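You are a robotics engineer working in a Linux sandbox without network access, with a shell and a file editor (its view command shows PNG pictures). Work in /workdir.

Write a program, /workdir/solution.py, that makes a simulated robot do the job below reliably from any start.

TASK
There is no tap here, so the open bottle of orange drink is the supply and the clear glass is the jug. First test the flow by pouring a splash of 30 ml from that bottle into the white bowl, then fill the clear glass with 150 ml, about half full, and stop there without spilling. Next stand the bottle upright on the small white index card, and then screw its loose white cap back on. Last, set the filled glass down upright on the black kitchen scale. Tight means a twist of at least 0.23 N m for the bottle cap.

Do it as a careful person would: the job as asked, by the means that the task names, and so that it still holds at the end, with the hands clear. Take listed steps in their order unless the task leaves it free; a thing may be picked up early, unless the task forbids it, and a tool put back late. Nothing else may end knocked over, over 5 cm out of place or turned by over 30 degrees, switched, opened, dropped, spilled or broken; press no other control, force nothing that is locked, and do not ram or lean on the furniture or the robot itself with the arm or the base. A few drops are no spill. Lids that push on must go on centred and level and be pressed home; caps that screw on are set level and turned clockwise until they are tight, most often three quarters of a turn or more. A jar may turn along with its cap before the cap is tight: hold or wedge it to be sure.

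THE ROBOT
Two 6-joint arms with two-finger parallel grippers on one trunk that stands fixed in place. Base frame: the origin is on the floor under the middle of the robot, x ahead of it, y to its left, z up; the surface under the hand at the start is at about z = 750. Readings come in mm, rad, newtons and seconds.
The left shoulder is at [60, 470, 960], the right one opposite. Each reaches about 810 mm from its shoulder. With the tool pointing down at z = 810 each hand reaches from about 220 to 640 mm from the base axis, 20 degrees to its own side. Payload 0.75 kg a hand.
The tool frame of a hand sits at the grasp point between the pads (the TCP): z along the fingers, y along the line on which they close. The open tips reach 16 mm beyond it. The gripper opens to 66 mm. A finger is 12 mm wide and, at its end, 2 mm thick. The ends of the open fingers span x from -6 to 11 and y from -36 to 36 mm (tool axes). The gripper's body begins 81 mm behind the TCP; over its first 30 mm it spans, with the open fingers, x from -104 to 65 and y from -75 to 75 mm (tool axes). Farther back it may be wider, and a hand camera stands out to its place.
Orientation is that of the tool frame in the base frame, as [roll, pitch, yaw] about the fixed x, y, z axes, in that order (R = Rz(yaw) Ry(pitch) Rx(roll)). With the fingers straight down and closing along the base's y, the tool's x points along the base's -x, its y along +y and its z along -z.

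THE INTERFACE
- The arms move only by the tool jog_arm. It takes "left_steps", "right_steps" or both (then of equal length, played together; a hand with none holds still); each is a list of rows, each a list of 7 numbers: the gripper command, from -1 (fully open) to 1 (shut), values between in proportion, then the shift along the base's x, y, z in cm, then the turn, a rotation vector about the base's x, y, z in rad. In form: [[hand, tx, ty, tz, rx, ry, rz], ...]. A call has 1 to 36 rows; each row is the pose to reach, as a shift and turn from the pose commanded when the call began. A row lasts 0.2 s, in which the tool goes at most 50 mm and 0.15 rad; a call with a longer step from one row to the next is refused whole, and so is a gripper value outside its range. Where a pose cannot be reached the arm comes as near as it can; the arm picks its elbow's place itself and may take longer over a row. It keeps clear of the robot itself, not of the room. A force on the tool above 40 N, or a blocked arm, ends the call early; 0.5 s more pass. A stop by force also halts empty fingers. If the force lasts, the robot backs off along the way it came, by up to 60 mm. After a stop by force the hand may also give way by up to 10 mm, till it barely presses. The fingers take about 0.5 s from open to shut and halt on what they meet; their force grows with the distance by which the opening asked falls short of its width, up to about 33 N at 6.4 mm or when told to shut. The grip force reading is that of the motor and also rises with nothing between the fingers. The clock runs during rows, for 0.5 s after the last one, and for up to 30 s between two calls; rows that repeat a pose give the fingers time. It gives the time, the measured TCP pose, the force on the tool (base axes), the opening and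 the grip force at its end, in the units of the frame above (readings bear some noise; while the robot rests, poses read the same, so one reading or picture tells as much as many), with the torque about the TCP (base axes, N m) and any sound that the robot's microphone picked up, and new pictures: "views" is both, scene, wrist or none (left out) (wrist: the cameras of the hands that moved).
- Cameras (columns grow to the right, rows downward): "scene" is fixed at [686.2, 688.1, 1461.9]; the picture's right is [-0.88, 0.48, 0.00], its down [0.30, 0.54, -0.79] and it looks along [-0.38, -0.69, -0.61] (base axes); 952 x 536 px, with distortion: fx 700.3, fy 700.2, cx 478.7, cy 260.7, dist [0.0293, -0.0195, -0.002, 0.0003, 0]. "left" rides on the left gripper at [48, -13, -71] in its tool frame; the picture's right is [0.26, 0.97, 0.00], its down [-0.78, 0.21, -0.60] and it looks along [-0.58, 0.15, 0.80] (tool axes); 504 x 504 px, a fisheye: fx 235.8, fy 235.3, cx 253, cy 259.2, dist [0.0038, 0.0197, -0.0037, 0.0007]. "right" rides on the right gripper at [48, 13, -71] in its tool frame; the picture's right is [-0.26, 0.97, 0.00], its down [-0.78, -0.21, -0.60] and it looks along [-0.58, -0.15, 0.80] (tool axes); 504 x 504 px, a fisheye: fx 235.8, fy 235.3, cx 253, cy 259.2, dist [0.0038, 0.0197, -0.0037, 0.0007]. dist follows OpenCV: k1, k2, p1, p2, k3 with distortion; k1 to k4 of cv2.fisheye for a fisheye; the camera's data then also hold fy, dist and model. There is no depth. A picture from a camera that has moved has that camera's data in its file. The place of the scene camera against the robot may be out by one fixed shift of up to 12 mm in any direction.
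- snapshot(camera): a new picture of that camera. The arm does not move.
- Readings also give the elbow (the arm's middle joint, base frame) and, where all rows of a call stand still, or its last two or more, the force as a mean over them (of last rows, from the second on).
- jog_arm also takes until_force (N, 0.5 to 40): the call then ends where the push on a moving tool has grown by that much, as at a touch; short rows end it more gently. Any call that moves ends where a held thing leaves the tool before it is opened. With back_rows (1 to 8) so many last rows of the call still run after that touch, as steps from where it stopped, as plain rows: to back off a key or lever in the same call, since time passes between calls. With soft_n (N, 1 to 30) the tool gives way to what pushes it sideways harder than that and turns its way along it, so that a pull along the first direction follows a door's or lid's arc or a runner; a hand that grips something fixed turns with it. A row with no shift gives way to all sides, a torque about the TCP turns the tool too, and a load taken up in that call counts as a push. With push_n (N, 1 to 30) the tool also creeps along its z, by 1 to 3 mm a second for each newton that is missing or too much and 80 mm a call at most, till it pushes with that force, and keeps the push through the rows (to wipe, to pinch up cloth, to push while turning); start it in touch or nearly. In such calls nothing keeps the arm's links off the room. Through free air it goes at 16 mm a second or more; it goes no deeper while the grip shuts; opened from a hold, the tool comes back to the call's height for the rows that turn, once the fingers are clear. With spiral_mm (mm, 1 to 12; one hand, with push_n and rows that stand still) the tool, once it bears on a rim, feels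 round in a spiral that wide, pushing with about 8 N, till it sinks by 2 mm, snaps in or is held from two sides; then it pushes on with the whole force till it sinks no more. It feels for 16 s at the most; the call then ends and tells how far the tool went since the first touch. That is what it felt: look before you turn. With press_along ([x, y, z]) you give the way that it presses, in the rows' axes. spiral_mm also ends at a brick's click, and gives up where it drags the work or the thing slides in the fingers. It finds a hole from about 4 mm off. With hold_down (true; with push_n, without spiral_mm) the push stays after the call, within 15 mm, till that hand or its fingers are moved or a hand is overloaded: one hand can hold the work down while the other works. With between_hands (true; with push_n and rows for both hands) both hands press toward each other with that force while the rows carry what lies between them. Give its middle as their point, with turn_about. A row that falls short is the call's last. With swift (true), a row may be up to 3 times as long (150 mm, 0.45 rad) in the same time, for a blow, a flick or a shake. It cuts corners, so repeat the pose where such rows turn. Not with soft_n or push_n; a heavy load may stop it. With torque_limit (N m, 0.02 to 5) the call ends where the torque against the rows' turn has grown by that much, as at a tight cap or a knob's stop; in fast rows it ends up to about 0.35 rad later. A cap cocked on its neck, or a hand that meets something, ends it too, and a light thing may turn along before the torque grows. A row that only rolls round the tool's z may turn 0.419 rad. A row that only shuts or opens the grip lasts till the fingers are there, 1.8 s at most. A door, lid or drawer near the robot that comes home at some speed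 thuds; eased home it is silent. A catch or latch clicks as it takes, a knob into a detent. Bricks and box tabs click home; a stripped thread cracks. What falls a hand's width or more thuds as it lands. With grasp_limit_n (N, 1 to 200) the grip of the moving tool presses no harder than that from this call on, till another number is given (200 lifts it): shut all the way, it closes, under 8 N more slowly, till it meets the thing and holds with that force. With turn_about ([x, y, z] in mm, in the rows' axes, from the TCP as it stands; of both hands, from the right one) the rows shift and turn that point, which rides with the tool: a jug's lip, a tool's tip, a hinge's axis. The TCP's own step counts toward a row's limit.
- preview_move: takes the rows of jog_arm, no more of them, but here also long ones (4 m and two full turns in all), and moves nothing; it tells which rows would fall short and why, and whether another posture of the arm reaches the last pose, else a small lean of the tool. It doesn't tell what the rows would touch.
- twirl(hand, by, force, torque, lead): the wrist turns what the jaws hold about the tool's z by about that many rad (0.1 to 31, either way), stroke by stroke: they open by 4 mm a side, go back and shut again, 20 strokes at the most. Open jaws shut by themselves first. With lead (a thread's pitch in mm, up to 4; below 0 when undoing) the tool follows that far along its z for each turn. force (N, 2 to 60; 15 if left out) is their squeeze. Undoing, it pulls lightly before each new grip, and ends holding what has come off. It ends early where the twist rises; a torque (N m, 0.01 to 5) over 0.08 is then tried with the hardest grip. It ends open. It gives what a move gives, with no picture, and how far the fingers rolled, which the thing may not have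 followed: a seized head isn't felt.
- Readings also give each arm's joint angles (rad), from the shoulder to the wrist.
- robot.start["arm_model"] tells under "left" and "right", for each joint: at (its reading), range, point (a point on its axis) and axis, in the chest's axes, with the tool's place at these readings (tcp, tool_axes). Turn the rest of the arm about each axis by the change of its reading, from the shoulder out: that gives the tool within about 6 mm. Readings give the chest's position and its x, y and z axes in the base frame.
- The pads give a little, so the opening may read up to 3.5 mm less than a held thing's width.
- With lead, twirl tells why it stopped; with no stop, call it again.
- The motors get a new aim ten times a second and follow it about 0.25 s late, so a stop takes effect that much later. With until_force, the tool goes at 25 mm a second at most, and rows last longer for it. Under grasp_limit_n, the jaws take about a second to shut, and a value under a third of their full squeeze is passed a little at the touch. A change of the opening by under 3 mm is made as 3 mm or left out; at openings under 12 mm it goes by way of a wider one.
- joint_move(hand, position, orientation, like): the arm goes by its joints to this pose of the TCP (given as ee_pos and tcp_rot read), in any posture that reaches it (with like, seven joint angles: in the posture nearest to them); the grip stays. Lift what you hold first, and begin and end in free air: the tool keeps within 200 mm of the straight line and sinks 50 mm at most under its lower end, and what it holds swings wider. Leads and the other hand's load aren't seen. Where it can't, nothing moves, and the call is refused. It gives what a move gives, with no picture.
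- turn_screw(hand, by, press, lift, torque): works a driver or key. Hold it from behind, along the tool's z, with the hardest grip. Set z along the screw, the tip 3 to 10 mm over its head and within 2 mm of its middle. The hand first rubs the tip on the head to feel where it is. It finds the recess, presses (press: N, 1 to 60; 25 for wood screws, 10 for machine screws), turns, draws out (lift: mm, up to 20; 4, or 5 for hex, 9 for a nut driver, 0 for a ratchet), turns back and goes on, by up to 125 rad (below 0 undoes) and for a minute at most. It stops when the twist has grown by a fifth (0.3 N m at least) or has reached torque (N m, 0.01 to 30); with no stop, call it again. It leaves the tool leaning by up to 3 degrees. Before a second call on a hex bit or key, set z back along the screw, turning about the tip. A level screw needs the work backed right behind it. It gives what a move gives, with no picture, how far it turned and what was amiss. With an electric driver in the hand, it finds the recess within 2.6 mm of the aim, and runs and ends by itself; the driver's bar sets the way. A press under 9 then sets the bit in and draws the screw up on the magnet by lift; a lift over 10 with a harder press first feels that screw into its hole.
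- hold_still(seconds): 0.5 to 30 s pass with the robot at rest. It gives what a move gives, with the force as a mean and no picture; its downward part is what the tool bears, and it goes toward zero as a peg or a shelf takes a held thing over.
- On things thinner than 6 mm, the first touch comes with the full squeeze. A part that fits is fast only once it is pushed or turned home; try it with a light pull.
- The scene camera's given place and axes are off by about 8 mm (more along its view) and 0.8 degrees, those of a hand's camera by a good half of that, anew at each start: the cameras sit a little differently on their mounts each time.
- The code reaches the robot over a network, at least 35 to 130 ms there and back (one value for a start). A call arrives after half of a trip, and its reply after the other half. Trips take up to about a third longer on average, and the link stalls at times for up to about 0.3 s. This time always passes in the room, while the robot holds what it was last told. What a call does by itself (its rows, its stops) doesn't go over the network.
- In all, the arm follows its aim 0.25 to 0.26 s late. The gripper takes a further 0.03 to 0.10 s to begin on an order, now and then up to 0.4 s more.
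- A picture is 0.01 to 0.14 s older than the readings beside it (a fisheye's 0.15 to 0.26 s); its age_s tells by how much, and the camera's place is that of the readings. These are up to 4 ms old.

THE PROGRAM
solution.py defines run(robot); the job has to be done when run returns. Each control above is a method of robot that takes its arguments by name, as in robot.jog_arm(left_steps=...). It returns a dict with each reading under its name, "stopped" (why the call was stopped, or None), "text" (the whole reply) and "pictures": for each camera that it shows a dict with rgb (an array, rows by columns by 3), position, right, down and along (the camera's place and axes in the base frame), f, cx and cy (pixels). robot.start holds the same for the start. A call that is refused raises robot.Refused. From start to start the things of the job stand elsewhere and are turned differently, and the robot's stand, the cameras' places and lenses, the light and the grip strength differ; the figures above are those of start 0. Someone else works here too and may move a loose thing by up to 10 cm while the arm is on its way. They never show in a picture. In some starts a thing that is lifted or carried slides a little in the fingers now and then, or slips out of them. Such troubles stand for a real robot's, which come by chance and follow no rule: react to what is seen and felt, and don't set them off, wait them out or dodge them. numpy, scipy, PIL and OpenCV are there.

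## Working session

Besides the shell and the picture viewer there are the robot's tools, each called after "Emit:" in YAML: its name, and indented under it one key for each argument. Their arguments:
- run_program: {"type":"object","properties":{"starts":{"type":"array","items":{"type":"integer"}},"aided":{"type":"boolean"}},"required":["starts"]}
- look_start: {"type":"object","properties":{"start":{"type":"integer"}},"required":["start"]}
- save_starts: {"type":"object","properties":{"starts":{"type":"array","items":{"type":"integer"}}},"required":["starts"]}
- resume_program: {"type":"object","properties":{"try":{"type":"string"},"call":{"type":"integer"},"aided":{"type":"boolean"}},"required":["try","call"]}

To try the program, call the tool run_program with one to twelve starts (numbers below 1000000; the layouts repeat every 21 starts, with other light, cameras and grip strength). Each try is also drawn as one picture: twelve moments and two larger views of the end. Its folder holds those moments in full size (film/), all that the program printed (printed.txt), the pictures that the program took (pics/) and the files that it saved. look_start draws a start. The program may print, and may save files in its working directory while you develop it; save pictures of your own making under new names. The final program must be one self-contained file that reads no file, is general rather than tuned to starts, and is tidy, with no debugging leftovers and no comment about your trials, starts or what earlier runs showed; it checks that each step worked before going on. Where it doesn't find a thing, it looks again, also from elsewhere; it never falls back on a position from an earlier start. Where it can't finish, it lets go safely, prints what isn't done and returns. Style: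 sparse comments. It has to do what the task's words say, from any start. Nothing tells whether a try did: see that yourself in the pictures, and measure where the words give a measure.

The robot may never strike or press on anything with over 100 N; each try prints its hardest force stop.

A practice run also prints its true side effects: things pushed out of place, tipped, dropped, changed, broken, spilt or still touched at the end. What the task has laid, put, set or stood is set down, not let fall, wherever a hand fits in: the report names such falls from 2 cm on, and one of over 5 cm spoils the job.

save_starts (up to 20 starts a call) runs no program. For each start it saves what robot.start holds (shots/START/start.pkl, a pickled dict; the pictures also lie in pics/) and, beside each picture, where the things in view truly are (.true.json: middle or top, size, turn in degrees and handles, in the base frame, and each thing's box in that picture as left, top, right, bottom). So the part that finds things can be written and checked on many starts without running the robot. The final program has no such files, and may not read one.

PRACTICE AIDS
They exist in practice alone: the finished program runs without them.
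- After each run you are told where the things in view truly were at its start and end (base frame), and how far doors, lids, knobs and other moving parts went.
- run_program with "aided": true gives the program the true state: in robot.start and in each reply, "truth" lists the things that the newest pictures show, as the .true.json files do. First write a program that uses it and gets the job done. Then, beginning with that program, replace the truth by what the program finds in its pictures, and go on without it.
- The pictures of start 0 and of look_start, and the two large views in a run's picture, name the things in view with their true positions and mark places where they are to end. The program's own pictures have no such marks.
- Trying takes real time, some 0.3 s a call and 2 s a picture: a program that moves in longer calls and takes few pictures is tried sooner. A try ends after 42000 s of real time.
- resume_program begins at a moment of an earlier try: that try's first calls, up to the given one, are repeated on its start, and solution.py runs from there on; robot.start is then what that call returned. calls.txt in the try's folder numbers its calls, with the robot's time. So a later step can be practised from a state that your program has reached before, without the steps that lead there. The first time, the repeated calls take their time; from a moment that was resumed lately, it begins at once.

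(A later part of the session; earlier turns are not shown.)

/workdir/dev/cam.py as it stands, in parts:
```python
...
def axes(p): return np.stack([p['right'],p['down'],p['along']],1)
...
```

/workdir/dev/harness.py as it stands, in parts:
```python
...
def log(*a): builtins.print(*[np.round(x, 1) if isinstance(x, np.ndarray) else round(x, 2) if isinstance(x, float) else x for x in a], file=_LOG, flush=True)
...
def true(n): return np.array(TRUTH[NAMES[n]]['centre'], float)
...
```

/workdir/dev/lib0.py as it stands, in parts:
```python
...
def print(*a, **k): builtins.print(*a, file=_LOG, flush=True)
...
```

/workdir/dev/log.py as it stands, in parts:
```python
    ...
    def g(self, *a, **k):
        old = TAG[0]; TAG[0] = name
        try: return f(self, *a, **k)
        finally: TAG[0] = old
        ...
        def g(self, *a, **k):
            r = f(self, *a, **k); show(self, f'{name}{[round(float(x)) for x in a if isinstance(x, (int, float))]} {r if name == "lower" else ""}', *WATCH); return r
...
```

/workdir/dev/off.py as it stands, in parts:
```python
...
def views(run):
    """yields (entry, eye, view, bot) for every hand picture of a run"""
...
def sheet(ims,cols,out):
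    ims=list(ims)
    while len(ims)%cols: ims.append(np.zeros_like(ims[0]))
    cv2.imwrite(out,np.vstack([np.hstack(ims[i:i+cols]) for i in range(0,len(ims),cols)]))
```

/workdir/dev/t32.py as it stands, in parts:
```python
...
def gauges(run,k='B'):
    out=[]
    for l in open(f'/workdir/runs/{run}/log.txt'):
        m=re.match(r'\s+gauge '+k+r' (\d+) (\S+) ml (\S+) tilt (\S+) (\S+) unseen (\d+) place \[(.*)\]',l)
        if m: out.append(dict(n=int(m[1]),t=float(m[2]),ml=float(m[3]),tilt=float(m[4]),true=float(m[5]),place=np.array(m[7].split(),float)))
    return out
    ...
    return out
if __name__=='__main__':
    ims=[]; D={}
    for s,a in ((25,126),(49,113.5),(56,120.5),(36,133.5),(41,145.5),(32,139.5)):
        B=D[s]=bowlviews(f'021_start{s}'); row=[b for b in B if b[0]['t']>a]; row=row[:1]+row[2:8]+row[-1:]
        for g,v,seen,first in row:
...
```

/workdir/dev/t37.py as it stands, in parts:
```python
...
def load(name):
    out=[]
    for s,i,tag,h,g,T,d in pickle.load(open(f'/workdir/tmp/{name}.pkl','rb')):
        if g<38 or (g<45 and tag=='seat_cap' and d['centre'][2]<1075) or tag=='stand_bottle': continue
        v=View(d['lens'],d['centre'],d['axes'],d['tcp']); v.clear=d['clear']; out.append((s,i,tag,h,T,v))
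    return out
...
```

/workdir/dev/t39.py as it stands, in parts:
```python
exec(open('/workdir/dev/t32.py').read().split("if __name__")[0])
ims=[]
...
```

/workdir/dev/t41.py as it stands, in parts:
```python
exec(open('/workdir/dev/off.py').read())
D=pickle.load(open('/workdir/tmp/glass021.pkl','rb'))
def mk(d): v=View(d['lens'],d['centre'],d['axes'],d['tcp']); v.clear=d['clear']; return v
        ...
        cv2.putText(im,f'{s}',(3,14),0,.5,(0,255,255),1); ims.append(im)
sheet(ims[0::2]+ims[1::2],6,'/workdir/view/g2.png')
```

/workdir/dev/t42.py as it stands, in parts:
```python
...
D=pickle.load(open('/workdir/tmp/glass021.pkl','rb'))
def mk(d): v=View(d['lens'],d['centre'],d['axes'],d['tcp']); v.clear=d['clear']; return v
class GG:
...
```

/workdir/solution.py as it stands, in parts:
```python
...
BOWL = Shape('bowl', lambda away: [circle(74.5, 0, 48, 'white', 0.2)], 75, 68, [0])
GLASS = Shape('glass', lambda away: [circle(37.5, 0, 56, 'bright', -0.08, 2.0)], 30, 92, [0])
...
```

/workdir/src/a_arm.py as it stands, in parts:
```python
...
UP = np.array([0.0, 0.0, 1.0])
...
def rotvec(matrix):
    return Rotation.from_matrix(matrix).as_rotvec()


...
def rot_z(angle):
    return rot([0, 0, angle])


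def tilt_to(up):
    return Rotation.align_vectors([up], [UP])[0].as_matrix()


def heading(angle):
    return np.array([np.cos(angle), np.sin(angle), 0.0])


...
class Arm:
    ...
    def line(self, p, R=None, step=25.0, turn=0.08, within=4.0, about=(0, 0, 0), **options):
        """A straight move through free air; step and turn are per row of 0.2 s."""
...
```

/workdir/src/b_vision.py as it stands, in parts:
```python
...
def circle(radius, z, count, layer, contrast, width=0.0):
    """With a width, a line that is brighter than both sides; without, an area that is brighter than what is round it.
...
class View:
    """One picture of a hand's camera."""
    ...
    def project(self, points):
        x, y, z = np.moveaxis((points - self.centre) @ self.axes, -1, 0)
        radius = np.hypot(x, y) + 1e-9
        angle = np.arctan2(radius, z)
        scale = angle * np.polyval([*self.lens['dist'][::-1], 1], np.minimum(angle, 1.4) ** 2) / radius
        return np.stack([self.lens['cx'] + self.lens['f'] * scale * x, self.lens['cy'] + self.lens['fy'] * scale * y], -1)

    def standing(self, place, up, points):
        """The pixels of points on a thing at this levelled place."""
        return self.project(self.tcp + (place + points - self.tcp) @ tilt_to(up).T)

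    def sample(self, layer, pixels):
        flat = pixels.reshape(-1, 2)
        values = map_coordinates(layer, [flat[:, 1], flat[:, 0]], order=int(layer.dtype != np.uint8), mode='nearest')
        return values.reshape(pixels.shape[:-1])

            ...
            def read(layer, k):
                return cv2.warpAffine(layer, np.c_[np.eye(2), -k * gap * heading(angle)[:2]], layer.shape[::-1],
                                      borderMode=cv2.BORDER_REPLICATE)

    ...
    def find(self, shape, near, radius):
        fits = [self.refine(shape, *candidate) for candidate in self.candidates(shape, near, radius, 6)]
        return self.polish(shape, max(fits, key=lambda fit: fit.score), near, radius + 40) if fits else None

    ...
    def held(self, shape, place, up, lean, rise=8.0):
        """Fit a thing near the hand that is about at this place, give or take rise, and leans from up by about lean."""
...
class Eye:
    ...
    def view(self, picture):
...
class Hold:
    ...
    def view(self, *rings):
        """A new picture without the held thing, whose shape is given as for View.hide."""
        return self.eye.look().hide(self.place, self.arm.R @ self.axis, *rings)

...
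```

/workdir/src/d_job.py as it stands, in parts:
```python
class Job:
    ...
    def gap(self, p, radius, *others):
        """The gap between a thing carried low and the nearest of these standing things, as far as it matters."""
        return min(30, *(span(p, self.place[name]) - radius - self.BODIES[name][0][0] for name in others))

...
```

```bash
cd /workdir; cat > dev/t43.py <<'E'
exec(open('/workdir/dev/t42.py').read().split("R={}")[0])
ims=[]
for s,out in D.items():
    top=mk(out[0][2]).find(GLASS,out[0][3],55); g=GG(mk(out[1][2]),top.level,top.up); v=mk(out[-1][2]); e=g.empty
    print(s,g.rim,v.centre-e.centre,np.degrees(rotvec(v.axes@e.axes.T)))
    u,w=np.meshgrid(np.arange(50,-50,-1/3),np.arange(10,-105,-1/3)); uv=e.project(g.rim+np.stack([0*u,u,w],-1)@g.frame.T).astype(np.float32)
    for vv in (e,v):
        im=cv2.remap(vv.lens['rgb'][:,:,::-1],uv[...,0],uv[...,1],cv2.INTER_CUBIC)
        for z in (0,-20,-40,-60): cv2.line(im,(0,int((10-z)*3)),(25,int((10-z)*3)),(0,255,0))
        ims.append(im)
    r,gr=(im[...,c].astype(float)+4 for c in (2,1)); ims.append(cv2.cvtColor(np.clip((r-gr)/(r+gr)*400,0,255).astype(np.uint8),cv2.COLOR_GRAY2BGR))
sheet(ims[0::3]+ims[1::3]+ims[2::3],6,'/workdir/view/g2.png')
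E
python3 dev/t43.py
```

```text
25 [559.99  78.67 841.18] [ 0.25  1.13 -3.82] [0.13 0.27 0.14]
32 [545.13  73.4  841.94] [ 0.68  1.01 -4.43] [-0.    0.18  0.13]
36 [506.86 177.7  845.99] [-2.87 -3.3  -9.82] [-0.77  0.89  0.08]
41 [506.22  66.1  840.73] [ 0.78 -0.13 -4.4 ] [ 0.13  0.19 -0.12]
49 [509.58 194.01 825.05] [-0.77  1.51  8.47] [ 0.47 -0.34  0.33]
56 [490.94 153.49 830.09] [-0.4   0.52 -5.03] [-0.27  0.03 -0.03]
```

View /workdir/view/g2.png

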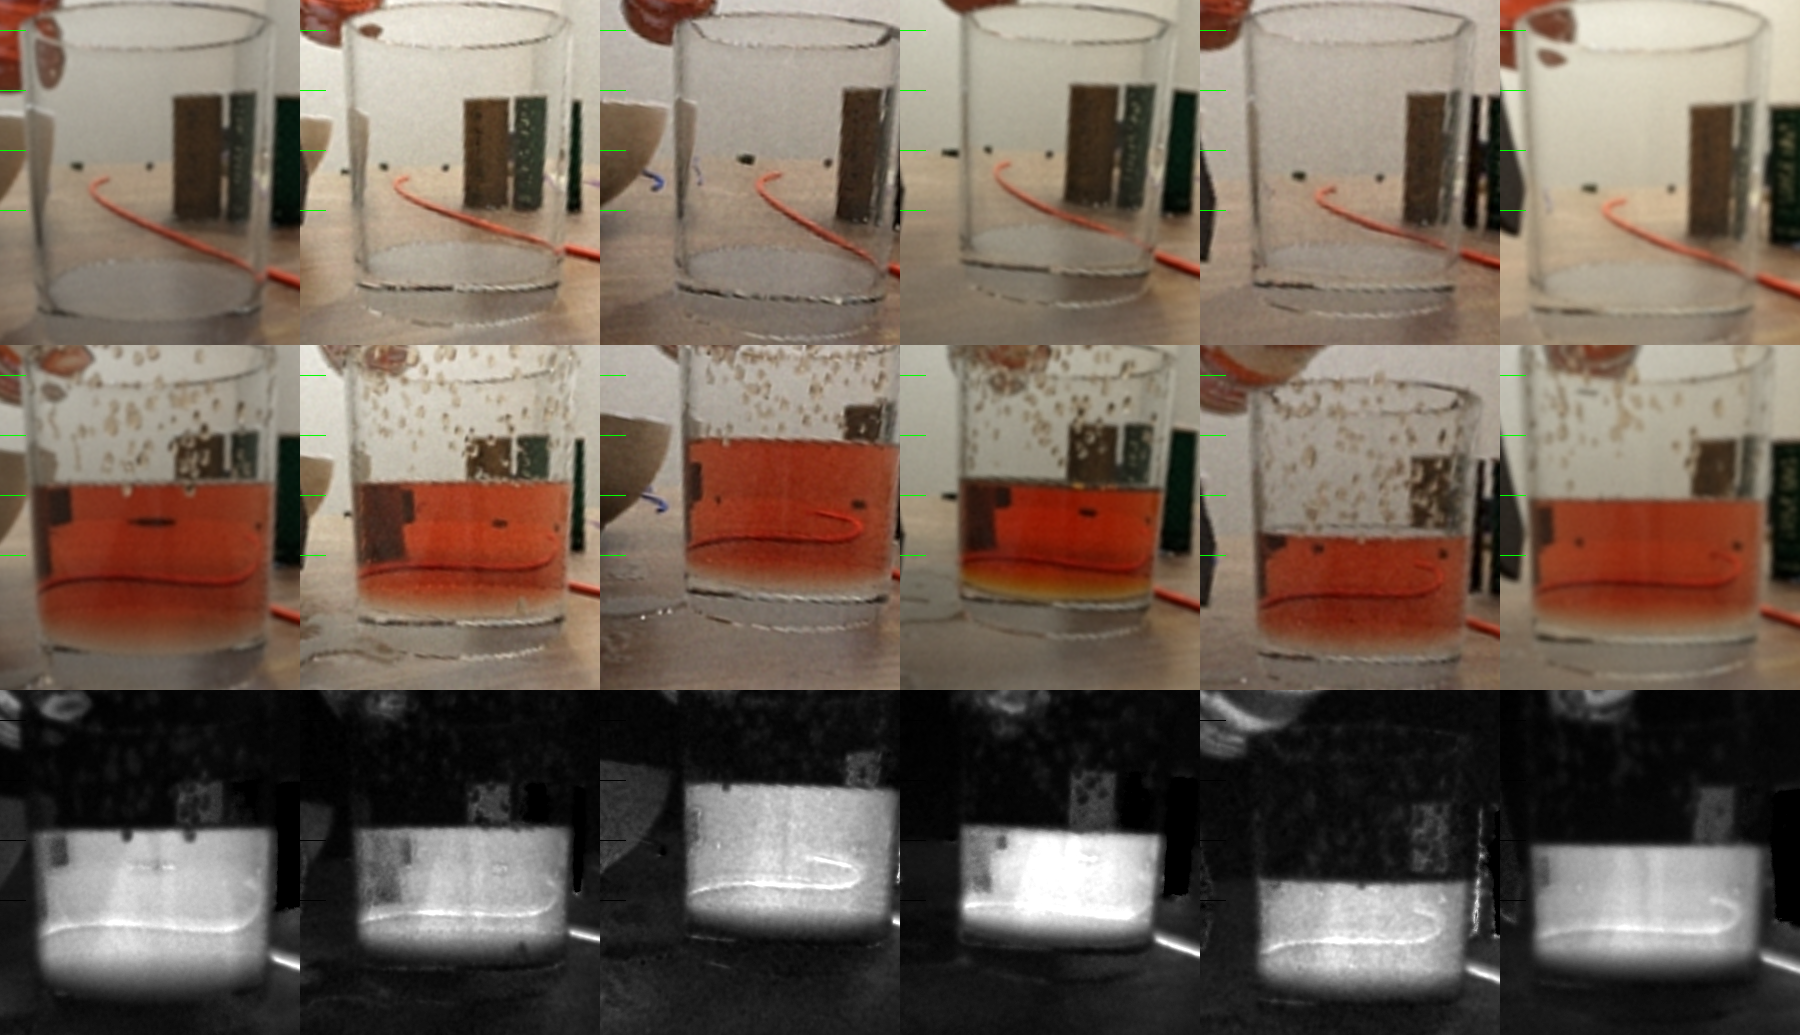

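```bash
cd /workdir; cat > dev/t42.py <<'E'
exec(open('/workdir/dev/off.py').read())
D=pickle.load(open('/workdir/tmp/glass021.pkl','rb'))
def mk(d): v=View(d['lens'],d['centre'],d['axes'],d['tcp']); v.clear=d['clear']; return v
class GG:
    DEPTHS=np.arange(15,80,0.5)
    def __init__(self,view,place,up):
        rim=view.held(GLASS,view.standing_point(place,up) if 0 else view.tcp+tilt_to(up)@(place-view.tcp),up,0.01)
        self.rim=rim.place; self.score=rim.score
        self.frame=tilt_to(up)@rot_z(np.arctan2(*(self.rim-view.centre)[1::-1])); self.widths=[]
    def red(self,view,points):
        return view.sample(view.layers['drink'],view.project(self.rim+points@self.frame.T))-0.25
    def __call__(self,view):
        wall=np.array([[-36*heading(a)-UP*d for a in np.linspace(-0.8,0.8,17)] for d in self.DEPTHS])
        red=np.median(self.red(view,wall),1)
        if red.max()<0.28: return 80,72,80,red.max()
        half=(red.max()+red.min())/2
        d=self.DEPTHS[np.argmax(np.cumsum(red[::-1]-half)[::-1])]
        if d<60:
            y=np.arange(-60,60,0.5); row=np.median(self.red(view,np.array([[(0,k,-z) for k in y] for z in np.arange(d+3,d+12)])),0)-(0.35*red.max()+0.65*red.min())
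            self.widths.append(y[np.argmax(np.cumsum(row))]-y[np.argmax(np.cumsum(row[::-1])[::-1])]+.5)
        w=np.median(self.widths[-5:]) if self.widths else 72
        return d,w,d*72/w,red.max()
R={}
for s,out in D.items():
    top=mk(out[0][2]).find(GLASS,out[0][3],55); g=GG(mk(out[1][2]),top.level,top.up); rows=[]
    for i,G,d,T,t in out[2:]:
        if G: r=g(mk(d)); rows.append((G['t'],G['tilt'],G['true'],*r,g.widths[-1] if g.widths else 0))
    rows=np.array(rows); R[s]=rows; k=np.argmax(rows[:,3]<80)
    print(s,round(g.score,2),'w',rows[-1,4],'gap',rows[-1,5].round(1),'widths',np.percentile(g.widths,[10,50,90]),'red',rows[0,6].round(2),rows[-1,6].round(2))
    print('   ',' '.join(f'{r[0]-rows[k,0]:.0f}s/{r[1]:.1f}:{150+4.07*(41-r[3]*72/rows[-1,4]):.0f}' for r in rows[max(k-2,0):]))
pickle.dump(R,open('/workdir/tmp/flow021.pkl','wb'))
E
python3 dev/t42.py
```

```text
25 0.55 w 66.0 gap 44.2 widths [66.  71.  74.5] red 0.1 0.51
    -2s/87.3:-38 -1s/87.7:-38 0s/88.5:-14 1s/89.0:-12 2s/89.5:6 3s/90.3:26 4s/90.8:35 5s/90.9:57 6s/91.0:64 8s/91.6:70 9s/91.6:82 10s/92.6:99 11s/92.8:106 12s/92.9:115 16s/89.4:128 18s/91.7:128 19s/92.1:126 20s/93.0:133 21s/93.1:139 24s/89.4:137
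32 0.55 w 65.5 gap 45.6 widths [55.5 65.5 66.5] red 0.1 0.5
    -2s/85.2:-41 -1s/85.8:-41 0s/86.0:-39 1s/86.8:-39 2s/87.1:31 4s/87.5:44 5s/87.5:48 6s/87.7:64 7s/88.0:71 9s/87.9:82 10s/88.7:86 11s/89.3:86 12s/89.5:93 14s/89.4:111 15s/89.8:107 16s/90.3:109 17s/91.2:122 21s/87.5:131
36 0.42 w 68.0 gap 38.1 widths [67.2 68.5 69.5] red 0.1 0.53
    -2s/82.1:-28 -1s/82.9:-28 0s/83.3:-26 1s/83.9:-26 2s/84.6:37 3s/85.1:43 4s/85.7:50 5s/85.8:73 6s/85.9:86 6s/85.8:99 7s/85.9:91 8s/85.9:108 9s/86.0:114 10s/86.5:110 11s/87.1:110 12s/87.4:127 13s/87.4:127 14s/87.5:134 15s/88.1:138 16s/88.4:144 17s/88.4:157 20s/85.2:157 21s/87.5:157 22s/88.1:164 23s/88.2:164 26s/85.0:162
41 0.48 w 58.5 gap 51.1 widths [55.5 58.5 62. ] red 0.1 0.58
    -2s/86.7:-84 -1s/86.8:-84 0s/87.5:-81 1s/87.7:-81 2s/88.1:-81 3s/88.8:-81 4s/89.1:-81 5s/89.1:-81 6s/89.2:-81 7s/89.9:-81 8s/89.9:56 9s/90.6:64 10s/90.8:71 11s/91.0:84 12s/91.0:81 13s/91.1:101 17s/88.0:94 18s/89.9:96 19s/90.8:96 20s/91.2:101 23s/88.2:109
49 0.56 w 67.5 gap 45.9 widths [66.25 67.   67.5 ] red 0.1 0.53
    -2s/83.4:-30 -1s/84.0:-30 0s/84.5:-28 1s/85.3:-28 2s/85.4:-28 3s/85.8:35 4s/86.3:56 6s/86.3:65 7s/86.3:74 8s/87.0:82 9s/87.7:87 10s/87.8:95 11s/87.8:102 15s/85.0:111 17s/86.8:115 18s/87.5:117 19s/88.1:117 20s/88.5:124 21s/88.6:130 24s/84.8:126 26s/87.5:130 27s/88.0:139 31s/84.7:130
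56 0.42 w 71.0 gap 49.2 widths [70.05 72.   73.  ] red 0.1 0.53
    -2s/85.7:-13 -1s/86.0:-13 0s/86.5:3 1s/86.9:9 2s/87.8:20 3s/88.5:47 5s/88.6:61 6s/88.6:65 7s/88.6:71 8s/89.2:80 9s/89.2:84 10s/89.6:98 11s/90.0:94 13s/90.0:102 14s/90.5:113 17s/86.9:117
```

```bash
cd /workdir; python3 - <<'E'
s=open('dev/t42.py').read()
s=s.replace("return view.sample(view.layers['drink'],view.project(self.rim+points@self.frame.T))-0.25","px=view.project(self.rim+points@self.frame.T); r,g=(view.sample(view.rgb[...,c],px)+4 for c in (0,1)); return (r-g)/(r+g)")
s=s.replace("np.arange(d+3,d+12)])),0)-(0.35*red.max()+0.65*red.min())","np.arange(d+3,d+18)])),0); row=np.clip(row-red.min(),0,.35)-.14")
s=s.replace("if red.max()<0.28","if red.max()<0.33").replace("if d<60","if d<55")
open('dev/t42.py','w').write(s)
E
python3 dev/t42.py
```

```text
25 0.55 w 77.5 gap 37.2 widths [77.5  78.25 78.55] red 0.08 0.54
    -2s/87.3:14 -1s/87.7:14 0s/88.5:37 1s/89.0:37 2s/89.5:54 3s/90.3:69 4s/90.8:79 5s/90.9:96 6s/91.0:101 8s/91.6:109 9s/91.6:118 10s/92.6:132 11s/92.8:139 12s/92.9:145 16s/89.4:158 18s/91.7:158 19s/92.1:154 20s/93.0:162 21s/93.1:166 24s/89.4:166
32 0.55 w 70.0 gap 42.2 widths [69.45 69.5  70.05] red 0.08 0.52
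    -2s/85.2:-18 -1s/85.8:-18 0s/86.0:-16 1s/86.8:43 2s/87.1:51 4s/87.5:66 5s/87.5:68 6s/87.7:80 7s/88.0:89 9s/87.9:97 10s/88.7:103 11s/89.3:101 12s/89.5:110 14s/89.4:126 15s/89.8:120 16s/90.3:124 17s/91.2:135 21s/87.5:145
36 0.42 w 78.0 gap 33.2 widths [78.  78.  78.5] red 0.07 0.56
    -2s/82.1:16 -1s/82.9:16 0s/83.3:18 1s/83.9:54 2s/84.6:73 3s/85.1:80 4s/85.7:84 5s/85.8:105 6s/85.9:118 6s/85.8:125 7s/85.9:120 8s/85.9:135 9s/86.0:140 10s/86.5:137 11s/87.1:137 12s/87.4:152 13s/87.4:152 14s/87.5:157 15s/88.1:161 16s/88.4:167 17s/88.4:178 20s/85.2:178 21s/87.5:178 22s/88.1:183 23s/88.2:183 26s/85.0:182
41 0.48 w 65.5 gap 45.1 widths [65.05 65.75 66.9 ] red 0.08 0.61
    -2s/86.7:-41 -1s/86.8:-41 0s/87.5:-39 1s/87.7:-39 2s/88.1:-39 3s/88.8:-39 4s/89.1:-39 5s/89.1:-39 6s/89.2:-39 7s/89.9:82 8s/89.9:86 9s/90.6:93 10s/90.8:100 11s/91.0:111 12s/91.0:107 13s/91.1:124 17s/88.0:120 18s/89.9:120 19s/90.8:120 20s/91.2:127 23s/88.2:133
49 0.56 w 73.5 gap 41.6 widths [70.4  73.25 73.5 ] red 0.08 0.56
    -2s/83.4:-2 -1s/84.0:-2 0s/84.5:42 1s/85.3:52 2s/85.4:54 3s/85.8:58 4s/86.3:78 6s/86.3:88 7s/86.3:94 8s/87.0:102 9s/87.7:106 10s/87.8:114 11s/87.8:120 15s/85.0:127 17s/86.8:131 18s/87.5:133 19s/88.1:133 20s/88.5:139 21s/88.6:145 24s/84.8:143 26s/87.5:147 27s/88.0:153 31s/84.7:147
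56 0.42 w 76.5 gap 45.6 widths [76.  76.5 76.8] red 0.07 0.55
    -2s/85.7:10 -1s/86.0:10 0s/86.5:26 1s/86.9:31 2s/87.8:43 3s/88.5:66 5s/88.6:79 6s/88.6:83 7s/88.6:89 8s/89.2:99 9s/89.2:100 10s/89.6:114 11s/90.0:110 13s/90.0:118 14s/90.5:129 17s/86.9:131
```

```bash
cd /workdir; python3 - <<'E'
import json,glob,cv2,numpy as np
f=glob.glob('shots/3/pics/*scene*.true.json')[0]
for t in json.load(open(f))['things']:
    if 'bottle' in t['name'] or 'tumb' in t['name']: print(t)
ims=[]
for n in range(40):
    f=glob.glob(f'shots/{n}/pics/*scene*.true.json')[0]; im=cv2.imread(f.replace('.true.json','.png'))
    for t in json.load(open(f))['things']:
        if t['name']=='sports drink bottle' and t['centre'][0]<720:
            k=[k for k in t if 'box' in k][0]; l,tp,r,b=t[k]; h=b-tp; cx=(l+r)/2; s=220/(h*1.1)
            c=cv2.warpAffine(im,np.array([[s,0,45-s*cx],[0,s,10-s*tp]]),(90,220),flags=cv2.INTER_CUBIC); cv2.putText(c,str(n),(2,12),0,.45,(0,255,255),1); ims.append(c)
while len(ims)%20: ims.append(ims[0]*0)
cv2.imwrite('view/fill.png',np.vstack([np.hstack(ims[i:i+20]) for i in range(0,len(ims),20)]))
E
```

```text
{'name': 'sports drink bottle', 'centre': [539.0, 12.0, 852.0], 'size': [71.0, 71.0, 204.0], 'yaw': -9.0, 'tilt': 0, 'foot_top_z': [750.0, 954.0], 'box': [577, 260, 629, 373]}
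{'name': 'tumbler', 'centre': [536.0, 209.0, 796.0], 'size': [80.0, 78.0, 92.0], 'yaw': -169.0, 'tilt': 0, 'foot_top_z': [750.0, 842.0], 'box': [555, 233, 599, 296]}
{'name': 'bottle cap', 'centre': [430.0, -40.0, 757.0], 'size': [41.0, 41.0, 15.0], 'yaw': -90.0, 'tilt': 0, 'foot_top_z': [750.0, 765.0], 'box': [526, 372, 551, 397]}
```

View /workdir/view/fill.png

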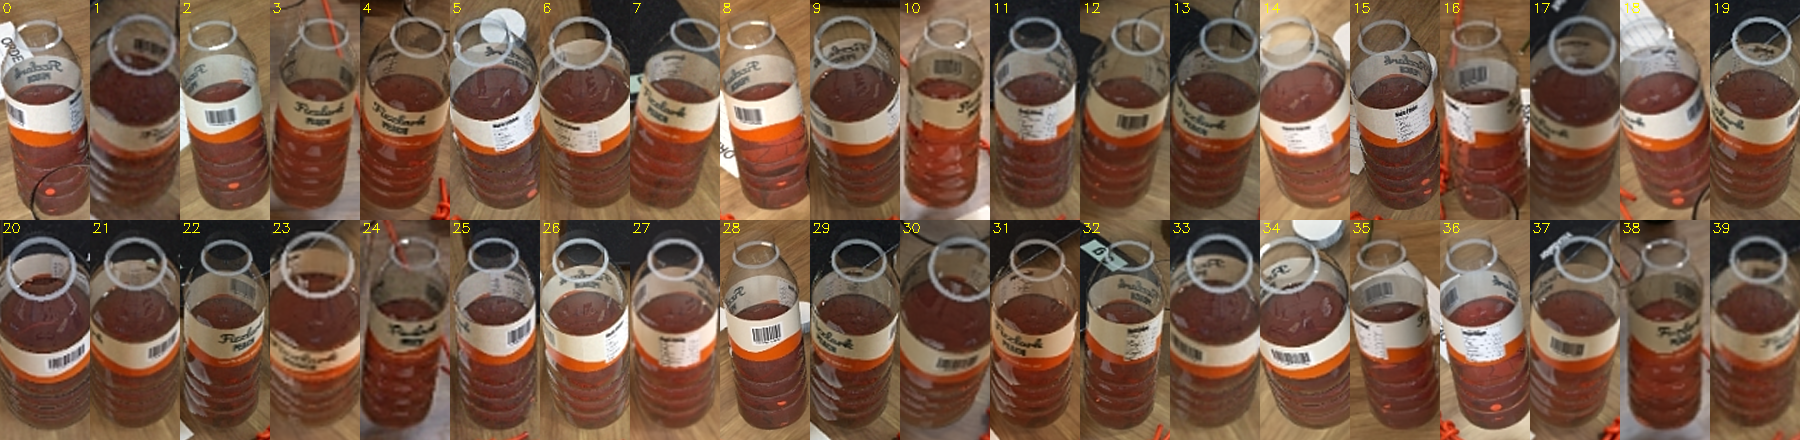

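```bash
cd /workdir; cat > dev/t44.py <<'E'
import pickle,numpy as np
from scipy.optimize import least_squares
R=pickle.load(open('/workdir/tmp/flow021.pkl','rb')); S=[]
for s,r in R.items():
    V=150+4.07*(41-r[:,3]*72/r[-1,4]); t=r[:,0]; th=r[:,1]; k=np.argmax(V>50); gap=np.where(np.diff(t)[k:]>2)[0]; n=k+gap[0]+1
    S.append((s,t[max(k-10,0):n],th[max(k-10,0):n],V[max(k-10,0):n],V[n],t[n]-t[n-1]))
def sim(t,th,k,n,c,th0):
    tt=np.arange(t[0],t[-1]+.01,.05); a=np.interp(tt,np.c_[t-.75,t-.45].ravel(),np.c_[np.r_[th[0],th[:-1]],th].ravel()); V=[0]; E=[]
    for x in a: e=max(c*(x-th0)-V[-1],0); E.append(e); V.append(V[-1]+.05*k*(e/50)**n)
    return np.interp(t-.45,tt,V[:-1]),E[-1],V[-1],k*(E[-1]/50)**n
for n in (1,1.5,2,2.5):
    def res(x): return np.concatenate([(sim(t,th,x[0],n,x[1],x[2+i])[0]-V)[V>50] for i,(s,t,th,V,_,_) in enumerate(S)])
    f=least_squares(res,[12,25]+[th[np.argmax(V>50)]-4 for s,t,th,V,_,_ in S]); print(n,f.x.round(1),np.sqrt(np.mean(f.fun**2)).round(2))
    print('  ',[(s,*np.round(sim(t,th,f.x[0],n,f.x[1],f.x[2+i])).tolist()[1:],round(after)) if 0 else (s,[round(q) for q in sim(t,th,f.x[0],n,f.x[1],f.x[2+i])[1:]],round(after),round(dt,1)) for i,(s,t,th,V,after,dt) in enumerate(S)])
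E
python3 dev/t44.py; grep -h "gauge B" runs/021_start{32,36,41,49,56}/log.txt | awk '{if($6>0.3 && p<=0.3) printf "%s t%s ml%s th%s/%s | ", $3,$4,$6,$8,$9; p=$6}'
```

```text
1 [14.4 20.9 84.9 83.  79.  84.6 81.1 83.4] 4.06
   [(25, [21, 147, 6], 158, np.float64(4.4)), (32, [30, 142, 9], 145, np.float64(3.7)), (36, [17, 179, 5], 178, np.float64(3.0)), (41, [14, 121, 4], 120, np.float64(4.0)), (49, [16, 125, 5], 127, np.float64(3.9)), (56, [19, 129, 6], 131, np.float64(3.4))]
1.5 [11.1 21.  84.3 82.4 78.5 84.1 80.5 82.9] 4.04
   [(25, [34, 147, 6], 158, np.float64(4.4)), (32, [42, 142, 9], 145, np.float64(3.7)), (36, [29, 179, 5], 178, np.float64(3.0)), (41, [26, 122, 4], 120, np.float64(4.0)), (49, [28, 125, 5], 127, np.float64(3.9)), (56, [32, 129, 6], 131, np.float64(3.4))]
2 [ 7.2 21.1 83.7 81.9 77.9 83.5 79.9 82.3] 4.03
   [(25, [46, 147, 6], 158, np.float64(4.4)), (32, [54, 142, 9], 145, np.float64(3.7)), (36, [42, 179, 5], 178, np.float64(3.0)), (41, [39, 122, 4], 120, np.float64(4.0)), (49, [40, 125, 5], 127, np.float64(3.9)), (56, [44, 130, 6], 131, np.float64(3.4))]
2.5 [ 4.1 21.1 83.2 81.3 77.4 82.9 79.4 81.7] 4.03
   [(25, [59, 147, 6], 158, np.float64(4.4)), (32, [67, 142, 9], 145, np.float64(3.7)), (36, [54, 179, 5], 178, np.float64(3.0)), (41, [51, 122, 4], 120, np.float64(4.0)), (49, [53, 125, 5], 127, np.float64(3.9)), (56, [57, 130, 6], 131, np.float64(3.4))]
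74 t115.4 ml7.72 th66.47/64 | 125 t141.8 ml0.63 th83.62/81 | 156 t136.1 ml2.37 th93.1/81 | 118 t128.7 ml6.17 th68.36/67 | 160 t147.4 ml1.89 th81.9/81 | 105 t116.9 ml5.58 th81.3/81 | 113 t122.8 ml0.4 th82.84/81 | /workdir/dev/t44.py:9: RuntimeWarning: overflow encountered in scalar power
  for x in a: e=max(c*(x-th0)-V[-1],0); E.append(e); V.append(V[-1]+.05*k*(e/50)**n)
```

```bash
cd /workdir; cat > dev/t45.py <<'E'
exec(open('/workdir/dev/t32.py').read().split("if __name__")[0])
FLOOR=np.vstack([circle(r,-60,3*r,None,0).points for r in range(3,32,2)]); WALL=np.vstack([circle(r,z,120,None,0).points for r,z in ((68,-12),(65,-21),(62,-29))])
def tint(v,place,up,P,ref=None):
    px=v.standing(place,up,P); px=px[v.sample(v.clear,px)>0]; r,b=(v.sample(v.rgb[...,c],px)+2 for c in (0,2))
    return r,np.log(r/b)
R={}
for s in (25,32,36,41,49,56):
    run=f'021_start{s}'; G={g['n']-1:g for g in gauges(run)}; last=None; rows=[]
    for e,eye,v,b in views(run):
        if e['i']>max(G): break
        if eye.arm.name=='left' and e['i'] in G:
            g=G[e['i']]; last=v.find(BOWL,g['place'],25) if last is None else last
            rw,tw=tint(v,g['place'],last.up,WALL); rf,tf=tint(v,g['place'],last.up,FLOOR); lit=0.45*np.percentile(rw,80)
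            w=np.median(tw[rw>lit]); f=tf[rf>lit]
            rows.append((g['t'],g['tilt'],g['true'],f.mean()-w,np.median(f)-w,len(f),w,g['ml']))
    R[s]=np.array(rows); print(s,' '.join(f'{r[2]:.0f}:{r[3]:.2f}/{r[4]:.2f}' for r in rows[::1] if r[2]>=75),'n',rows[-1][5],'w',np.round([rows[0][6],rows[-1][6]],2),flush=True)
pickle.dump(R,open('/workdir/tmp/bowlflow021.pkl','wb'))
E
time python3 dev/t45.py
```

```text
25 75:0.02/0.02 75:0.02/0.03 76:0.01/0.02 76:0.01/0.02 77:0.01/0.02 78:0.01/0.01 78:0.01/0.01 79:0.00/0.01 79:-0.00/-0.00 80:0.02/0.01 80:0.00/-0.01 81:0.09/0.08 81:0.16/0.14 81:0.36/0.36 81:0.47/0.50 81:0.53/0.55 81:0.54/0.59 82:0.59/0.59 82:0.66/0.69 83:0.68/0.70 83:0.77/0.81 80:0.78/0.86 n 652 w [0.01 0.04]
32 75:-0.07/-0.07 75:-0.07/-0.07 76:-0.07/-0.07 76:-0.07/-0.07 77:-0.07/-0.07 77:-0.07/-0.07 78:-0.07/-0.07 78:-0.07/-0.07 79:-0.07/-0.07 79:-0.05/-0.06 80:-0.05/-0.06 80:-0.05/-0.07 81:0.07/0.04 81:0.23/0.27 81:0.35/0.37 81:0.39/0.40 82:0.44/0.50 83:0.56/0.59 83:0.68/0.73 79:0.60/0.68 81:0.60/0.68 82:0.59/0.66 82:0.69/0.78 79:0.66/0.72 82:0.69/0.79 82:0.70/0.77 82:0.71/0.80 83:0.75/0.82 80:0.72/0.81 n 590 w [-0.03  0.08]
36 75:-0.10/-0.10 75:-0.10/-0.10 76:-0.11/-0.11 76:-0.11/-0.11 77:-0.11/-0.11 77:-0.10/-0.10 77:-0.11/-0.11 78:-0.11/-0.11 79:-0.11/-0.11 79:-0.10/-0.11 80:-0.10/-0.10 81:-0.08/-0.11 81:0.09/0.08 82:0.31/0.32 82:0.47/0.46 82:0.52/0.55 82:0.59/0.60 83:0.58/0.57 83:0.74/0.75 80:0.71/0.77 n 592 w [-0.12  0.02]
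41 75:-0.02/-0.02 75:-0.02/-0.01 76:-0.02/-0.02 76:-0.04/-0.04 75:-0.04/-0.04 75:-0.04/-0.04 76:-0.04/-0.04 76:-0.05/-0.05 77:-0.05/-0.05 77:-0.07/-0.07 78:-0.07/-0.07 78:-0.06/-0.06 79:-0.07/-0.07 79:-0.05/-0.06 80:-0.05/-0.06 81:-0.01/-0.06 81:0.09/0.11 82:0.29/0.33 82:0.47/0.52 79:0.62/0.63 81:0.61/0.61 81:0.58/0.59 82:0.64/0.65 82:0.68/0.69 83:0.78/0.79 83:0.88/0.88 80:0.84/0.93 n 357 w [-0.12 -0.02]
49 75:-0.08/-0.08 75:-0.07/-0.08 76:-0.08/-0.08 76:-0.08/-0.08 77:-0.08/-0.08 78:-0.08/-0.08 78:-0.07/-0.07 79:-0.04/-0.04 78:-0.05/-0.06 79:-0.06/-0.06 80:-0.06/-0.06 80:-0.03/-0.05 81:0.04/0.02 81:0.27/0.25 82:0.37/0.37 82:0.40/0.43 82:0.54/0.57 82:0.52/0.55 82:0.54/0.59 82:0.62/0.65 84:0.71/0.78 80:0.61/0.69 82:0.71/0.82 83:0.74/0.80 83:0.81/0.86 80:0.77/0.86 n 526 w [-0.07 -0.  ]
56 75:-0.15/-0.14 76:-0.16/-0.15 75:-0.15/-0.15 76:-0.16/-0.15 77:-0.16/-0.16 78:-0.16/-0.15 78:-0.15/-0.15 78:-0.16/-0.16 78:-0.14/-0.14 80:-0.13/-0.15 80:-0.15/-0.16 81:-0.12/-0.16 81:0.08/0.04 82:0.28/0.29 81:0.43/0.45 81:0.41/0.43 81:0.47/0.52 81:0.52/0.57 81:0.53/0.58 81:0.53/0.59 82:0.52/0.58 82:0.59/0.65 83:0.68/0.73 80:0.74/0.84 n 513 w [0.08 0.17]/workdir/dev/t45.py:15: RuntimeWarning: Mean of empty slice.
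  rows.append((g['t'],g['tilt'],g['true'],f.mean()-w,np.median(f)-w,len(f),w,g['ml']))
numpy/_core/_methods.py:144: RuntimeWarning: invalid value encountered in divide
  ret = ret.dtype.type(ret / rcount)
numpy/_core/fromnumeric.py:3860: RuntimeWarning: Mean of empty slice.
  return _methods._mean(a, axis=axis, dtype=dtype,

real	0m13.281s
user	0m13.106s
sys	0m0.425s
```

```bash
cd /workdir; grep -v "gauge\|find" runs/021_start36/log.txt | head -40 | cut -c1-170; grep "gauge B" runs/021_start36/log.txt | sed -n '1p;10p;30p' | cut -c1-130; grep "gauge B" runs/021_start1/log.txt | sed -n '1p;10p;$p' | cut -c1-130
```

```text
set_opening[0]  27.4 l [509.6  18.9 940.8] F [9, -15, -4] Tz -0.12 g 36.4 bottle[510,11,852]y-90t0
  held take_bottle bottle 0.72 at [-2.3  0.3  9.4] axis [57.1 -1.6 -4.7]
pick_up[42]  29.9 l [509.7  19.8 982.1] F [0, 1, -14] Tz 0.03 g 34.6 bottle[511,14,889]y-92t1
  held take_bottle bottle 0.82 at [-6.3  0.7  8.8] axis [57.   0.  -6.1]
hoist[1060]  33.0 l [ 509.1   21.6 1060.2] F [0, -1, -14] Tz 0.07 g 34.6 bottle[511,15,967]y-92t1
  held hoist_bottle bottle 0.79 at [-6.4  0.6  9. ] axis [56.9  1.4 -6.2]
  held weigh bottle 0.79 at [-6.4  0.6  9.1] axis [56.9  1.4 -6.2]
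lower[928] True 52.2 l [307.3 123.7 963.9] F [1, 1, 4] Tz -0.06 g 34.6 bottle[307,117,871]y-103t2
set_opening[46]  53.6 l [306.8 122.6 965.5] F [0, 2, 1] Tz 0.0 g 45.8 bottle[307,120,870]y-104t0
  held weigh bottle 0.72 at [-8.6 -5.   6.9] axis [57.1 -0.6 -4.5]
set_opening[0]  68.0 l [307.  129.9 958.8] F [1, -9, -5] Tz -0.11 g 37.1 bottle[308,120,870]y-105t0
STOP 70.1 weigh stopped in row 6 (left hand): the held thing left the tool; the commanded pose is now the measured one
set_opening[66]  71.9 l [306.8 129.1 994.4] F [1, 3, 0] Tz 0.04 g 65.8 bottle[311,127,870]y-103t0
set_opening[0]  78.1 l [311.  135.2 960.2] F [-4, 10, 4] Tz -0.03 g 35.7 bottle[311,126,870]y-103t0
pick_up[42]  80.4 l [ 312.7  134.6 1002.1] F [-1, 1, -20] Tz 0.01 g 34.6 bottle[314,127,910]y-103t1
  held weigh bottle 0.67 at [-3.7  0.1  9.1] axis [57.3  1.1 -1.9]
POURED bowl bottle[365,502,933]y-51t43 bowl[416,350,784]y176t0 glass[506,189,796]y76t0
  held weigh bottle 0.68 at [-10.4   2.2  10.1] axis [ 55.9 -12.2  -3.4]
lower[932] True 172.2 l [307.1 121.4 970.5] F [0, -4, 1] Tz -0.16 g 35.3 bottle[298,98,873]y-102t10
set_opening[46]  174.4 l [307.1 121.4 970.5] F [0, 2, 1] Tz 0.01 g 45.5 bottle[297,96,873]y-102t9
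  held weigh bottle 0.8 at [-10.5   6.9   7.1] axis [56.5 -8.7 -3.4]
set_opening[0]  187.9 l [300.9 113.6 964.6] F [-3, 5, 5] Tz -0.1 g 35.0 bottle[297,100,871]y-100t3
STOP 190.1 weigh stopped in row 7 (left hand): the held thing left the tool; the commanded pose is now the measured one
set_opening[66]  191.8 l [300.8 113.6 996.9] F [1, 0, 0] Tz 0.05 g 65.8 bottle[299,109,870]y-101t0
set_opening[0]  200.4 l [300.  116.8 960.5] F [-3, 9, 4] Tz -0.06 g 35.7 bottle[299,109,870]y-101t0
pick_up[42]  202.8 l [301.1 116.8 999. ] F [0, 1, -18] Tz -0.09 g 35.7 bottle[301,111,909]y-101t1
  held weigh bottle 0.72 at [-2.2 -0.   8.4] axis [57.3  0.7 -1.2]
POURED glass bottle[510,364,953]y-66t56 bowl[416,350,784]y176t0 glass[506,189,796]y76t0
  held weigh bottle 0.69 at [-7.2  1.7 10.9] axis [57.2 -0.8 -2.4]
lower[929] True 314.1 l [305.4 124.6 963.6] F [0, -2, 2] Tz -0.09 g 34.3 bottle[306,117,870]y-101t1
set_opening[46]  316.4 l [305.7 124.4 963.9] F [-1, 2, 0] Tz 0.01 g 46.5 bottle[307,118,870]y-101t0
  held weigh bottle 0.68 at [-6.2 -3.3  9. ] axis [57.2 -2.9  0.4]
set_opening[0]  332.5 l [308.3 127.5 962.5] F [1, -3, 0] Tz -0.05 g 34.6 bottle[308,118,871]y-101t0
STOP 334.5 weigh stopped in row 5 (left hand): the held thing left the tool; the commanded pose is now the measured one
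set_opening[66]  336.2 l [307.7 127.2 991.9] F [0, 3, 2] Tz 0.06 g 66.1 bottle[310,120,870]y-102t0
set_opening[0]  342.4 l [310.5 128.7 958.7] F [-3, 6, 6] Tz -0.02 g 36.8 bottle[310,120,870]y-102t0
pick_up[42]  344.8 l [ 310.5  130.6 1002.9] F [0, 2, -14] Tz 0.02 g 36.8 bottle[311,123,915]y-102t1
  held weigh bottle 0.68 at [-0.7  0.2  8.8] axis [57.3  1.5  0.6]
  held put_back bottle 0.64 at [-4.7  0.4  8.6] axis [57.3 -0.3 -0.5]
lower[908] True 368.8 l [509.4  19.4 944.8] F [0, 1, 2] Tz -0.04 g 34.3 bottle[510,15,853]y-93t3
  gauge B 69 99.0 ml 7.0 tilt 66.75 55 unseen 0 place [421.4 350.1 818.1] g 36.0 wall 193
  gauge B 86 106.3 ml 0.0 tilt 74.79 63 unseen 0 place [421.5 351.9 817.5] g 36.0 wall 220
  gauge B 126 123.3 ml 0.0 tilt 85.19 73 unseen 0 place [423.3 352.1 817.9] g 36.0 wall 657
  gauge B 68 105.6 ml 4.17 tilt 66.93 65 unseen 0 place [387.8 311.4 818.7] g 34.8 wall 201
  gauge B 85 113.2 ml 0.0 tilt 74.58 73 unseen 0 place [387.3 312.5 818.3] g 34.8 wall 378
  gauge B 242 208.5 ml 4.86 tilt 78.66 76 unseen 5 place [387.3 312.1 818.2] g 34.8 wall 7159
```

```bash
cd /workdir; cat > dev/t46.py <<'E'
exec(open('/workdir/dev/off.py').read())
ims=[]
for run,idx in (('021_start25',(66,110)),('021_start43',(66,))):
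  for e,eye,v,b in views(run):
    if e['i']>max(idx)+6: break
    if eye.arm.name=='left' and any(0<=e['i']-k<3 for k in idx) and len(ims)<3 and (not ims or e['i']-last>5 or run!=lr):
        last,lr=e['i'],run
        im=cv2.resize(np.clip((v.lens['rgb'][:,:,::-1]/255.)**0.6*255,0,255).astype(np.uint8),None,fx=1.25,fy=1.25); m=cv2.resize(v.clear,None,fx=1.25,fy=1.25)
        cv2.drawContours(im,cv2.findContours(m,cv2.RETR_LIST,cv2.CHAIN_APPROX_NONE)[0],-1,(0,255,0),1); ims.append(im); print(run,e['i'],eye.place,eye.arm.opening)
sheet(ims,3,'/workdir/view/m1.png')
E
python3 dev/t46.py
```

```text
021_start25 66 [ 54.2   -9.23 -79.32] 35.0
021_start25 110 [ 54.2   -9.23 -79.32] 35.0
021_start43 67 [ 41.47 -10.81 -63.87] 34.6
```

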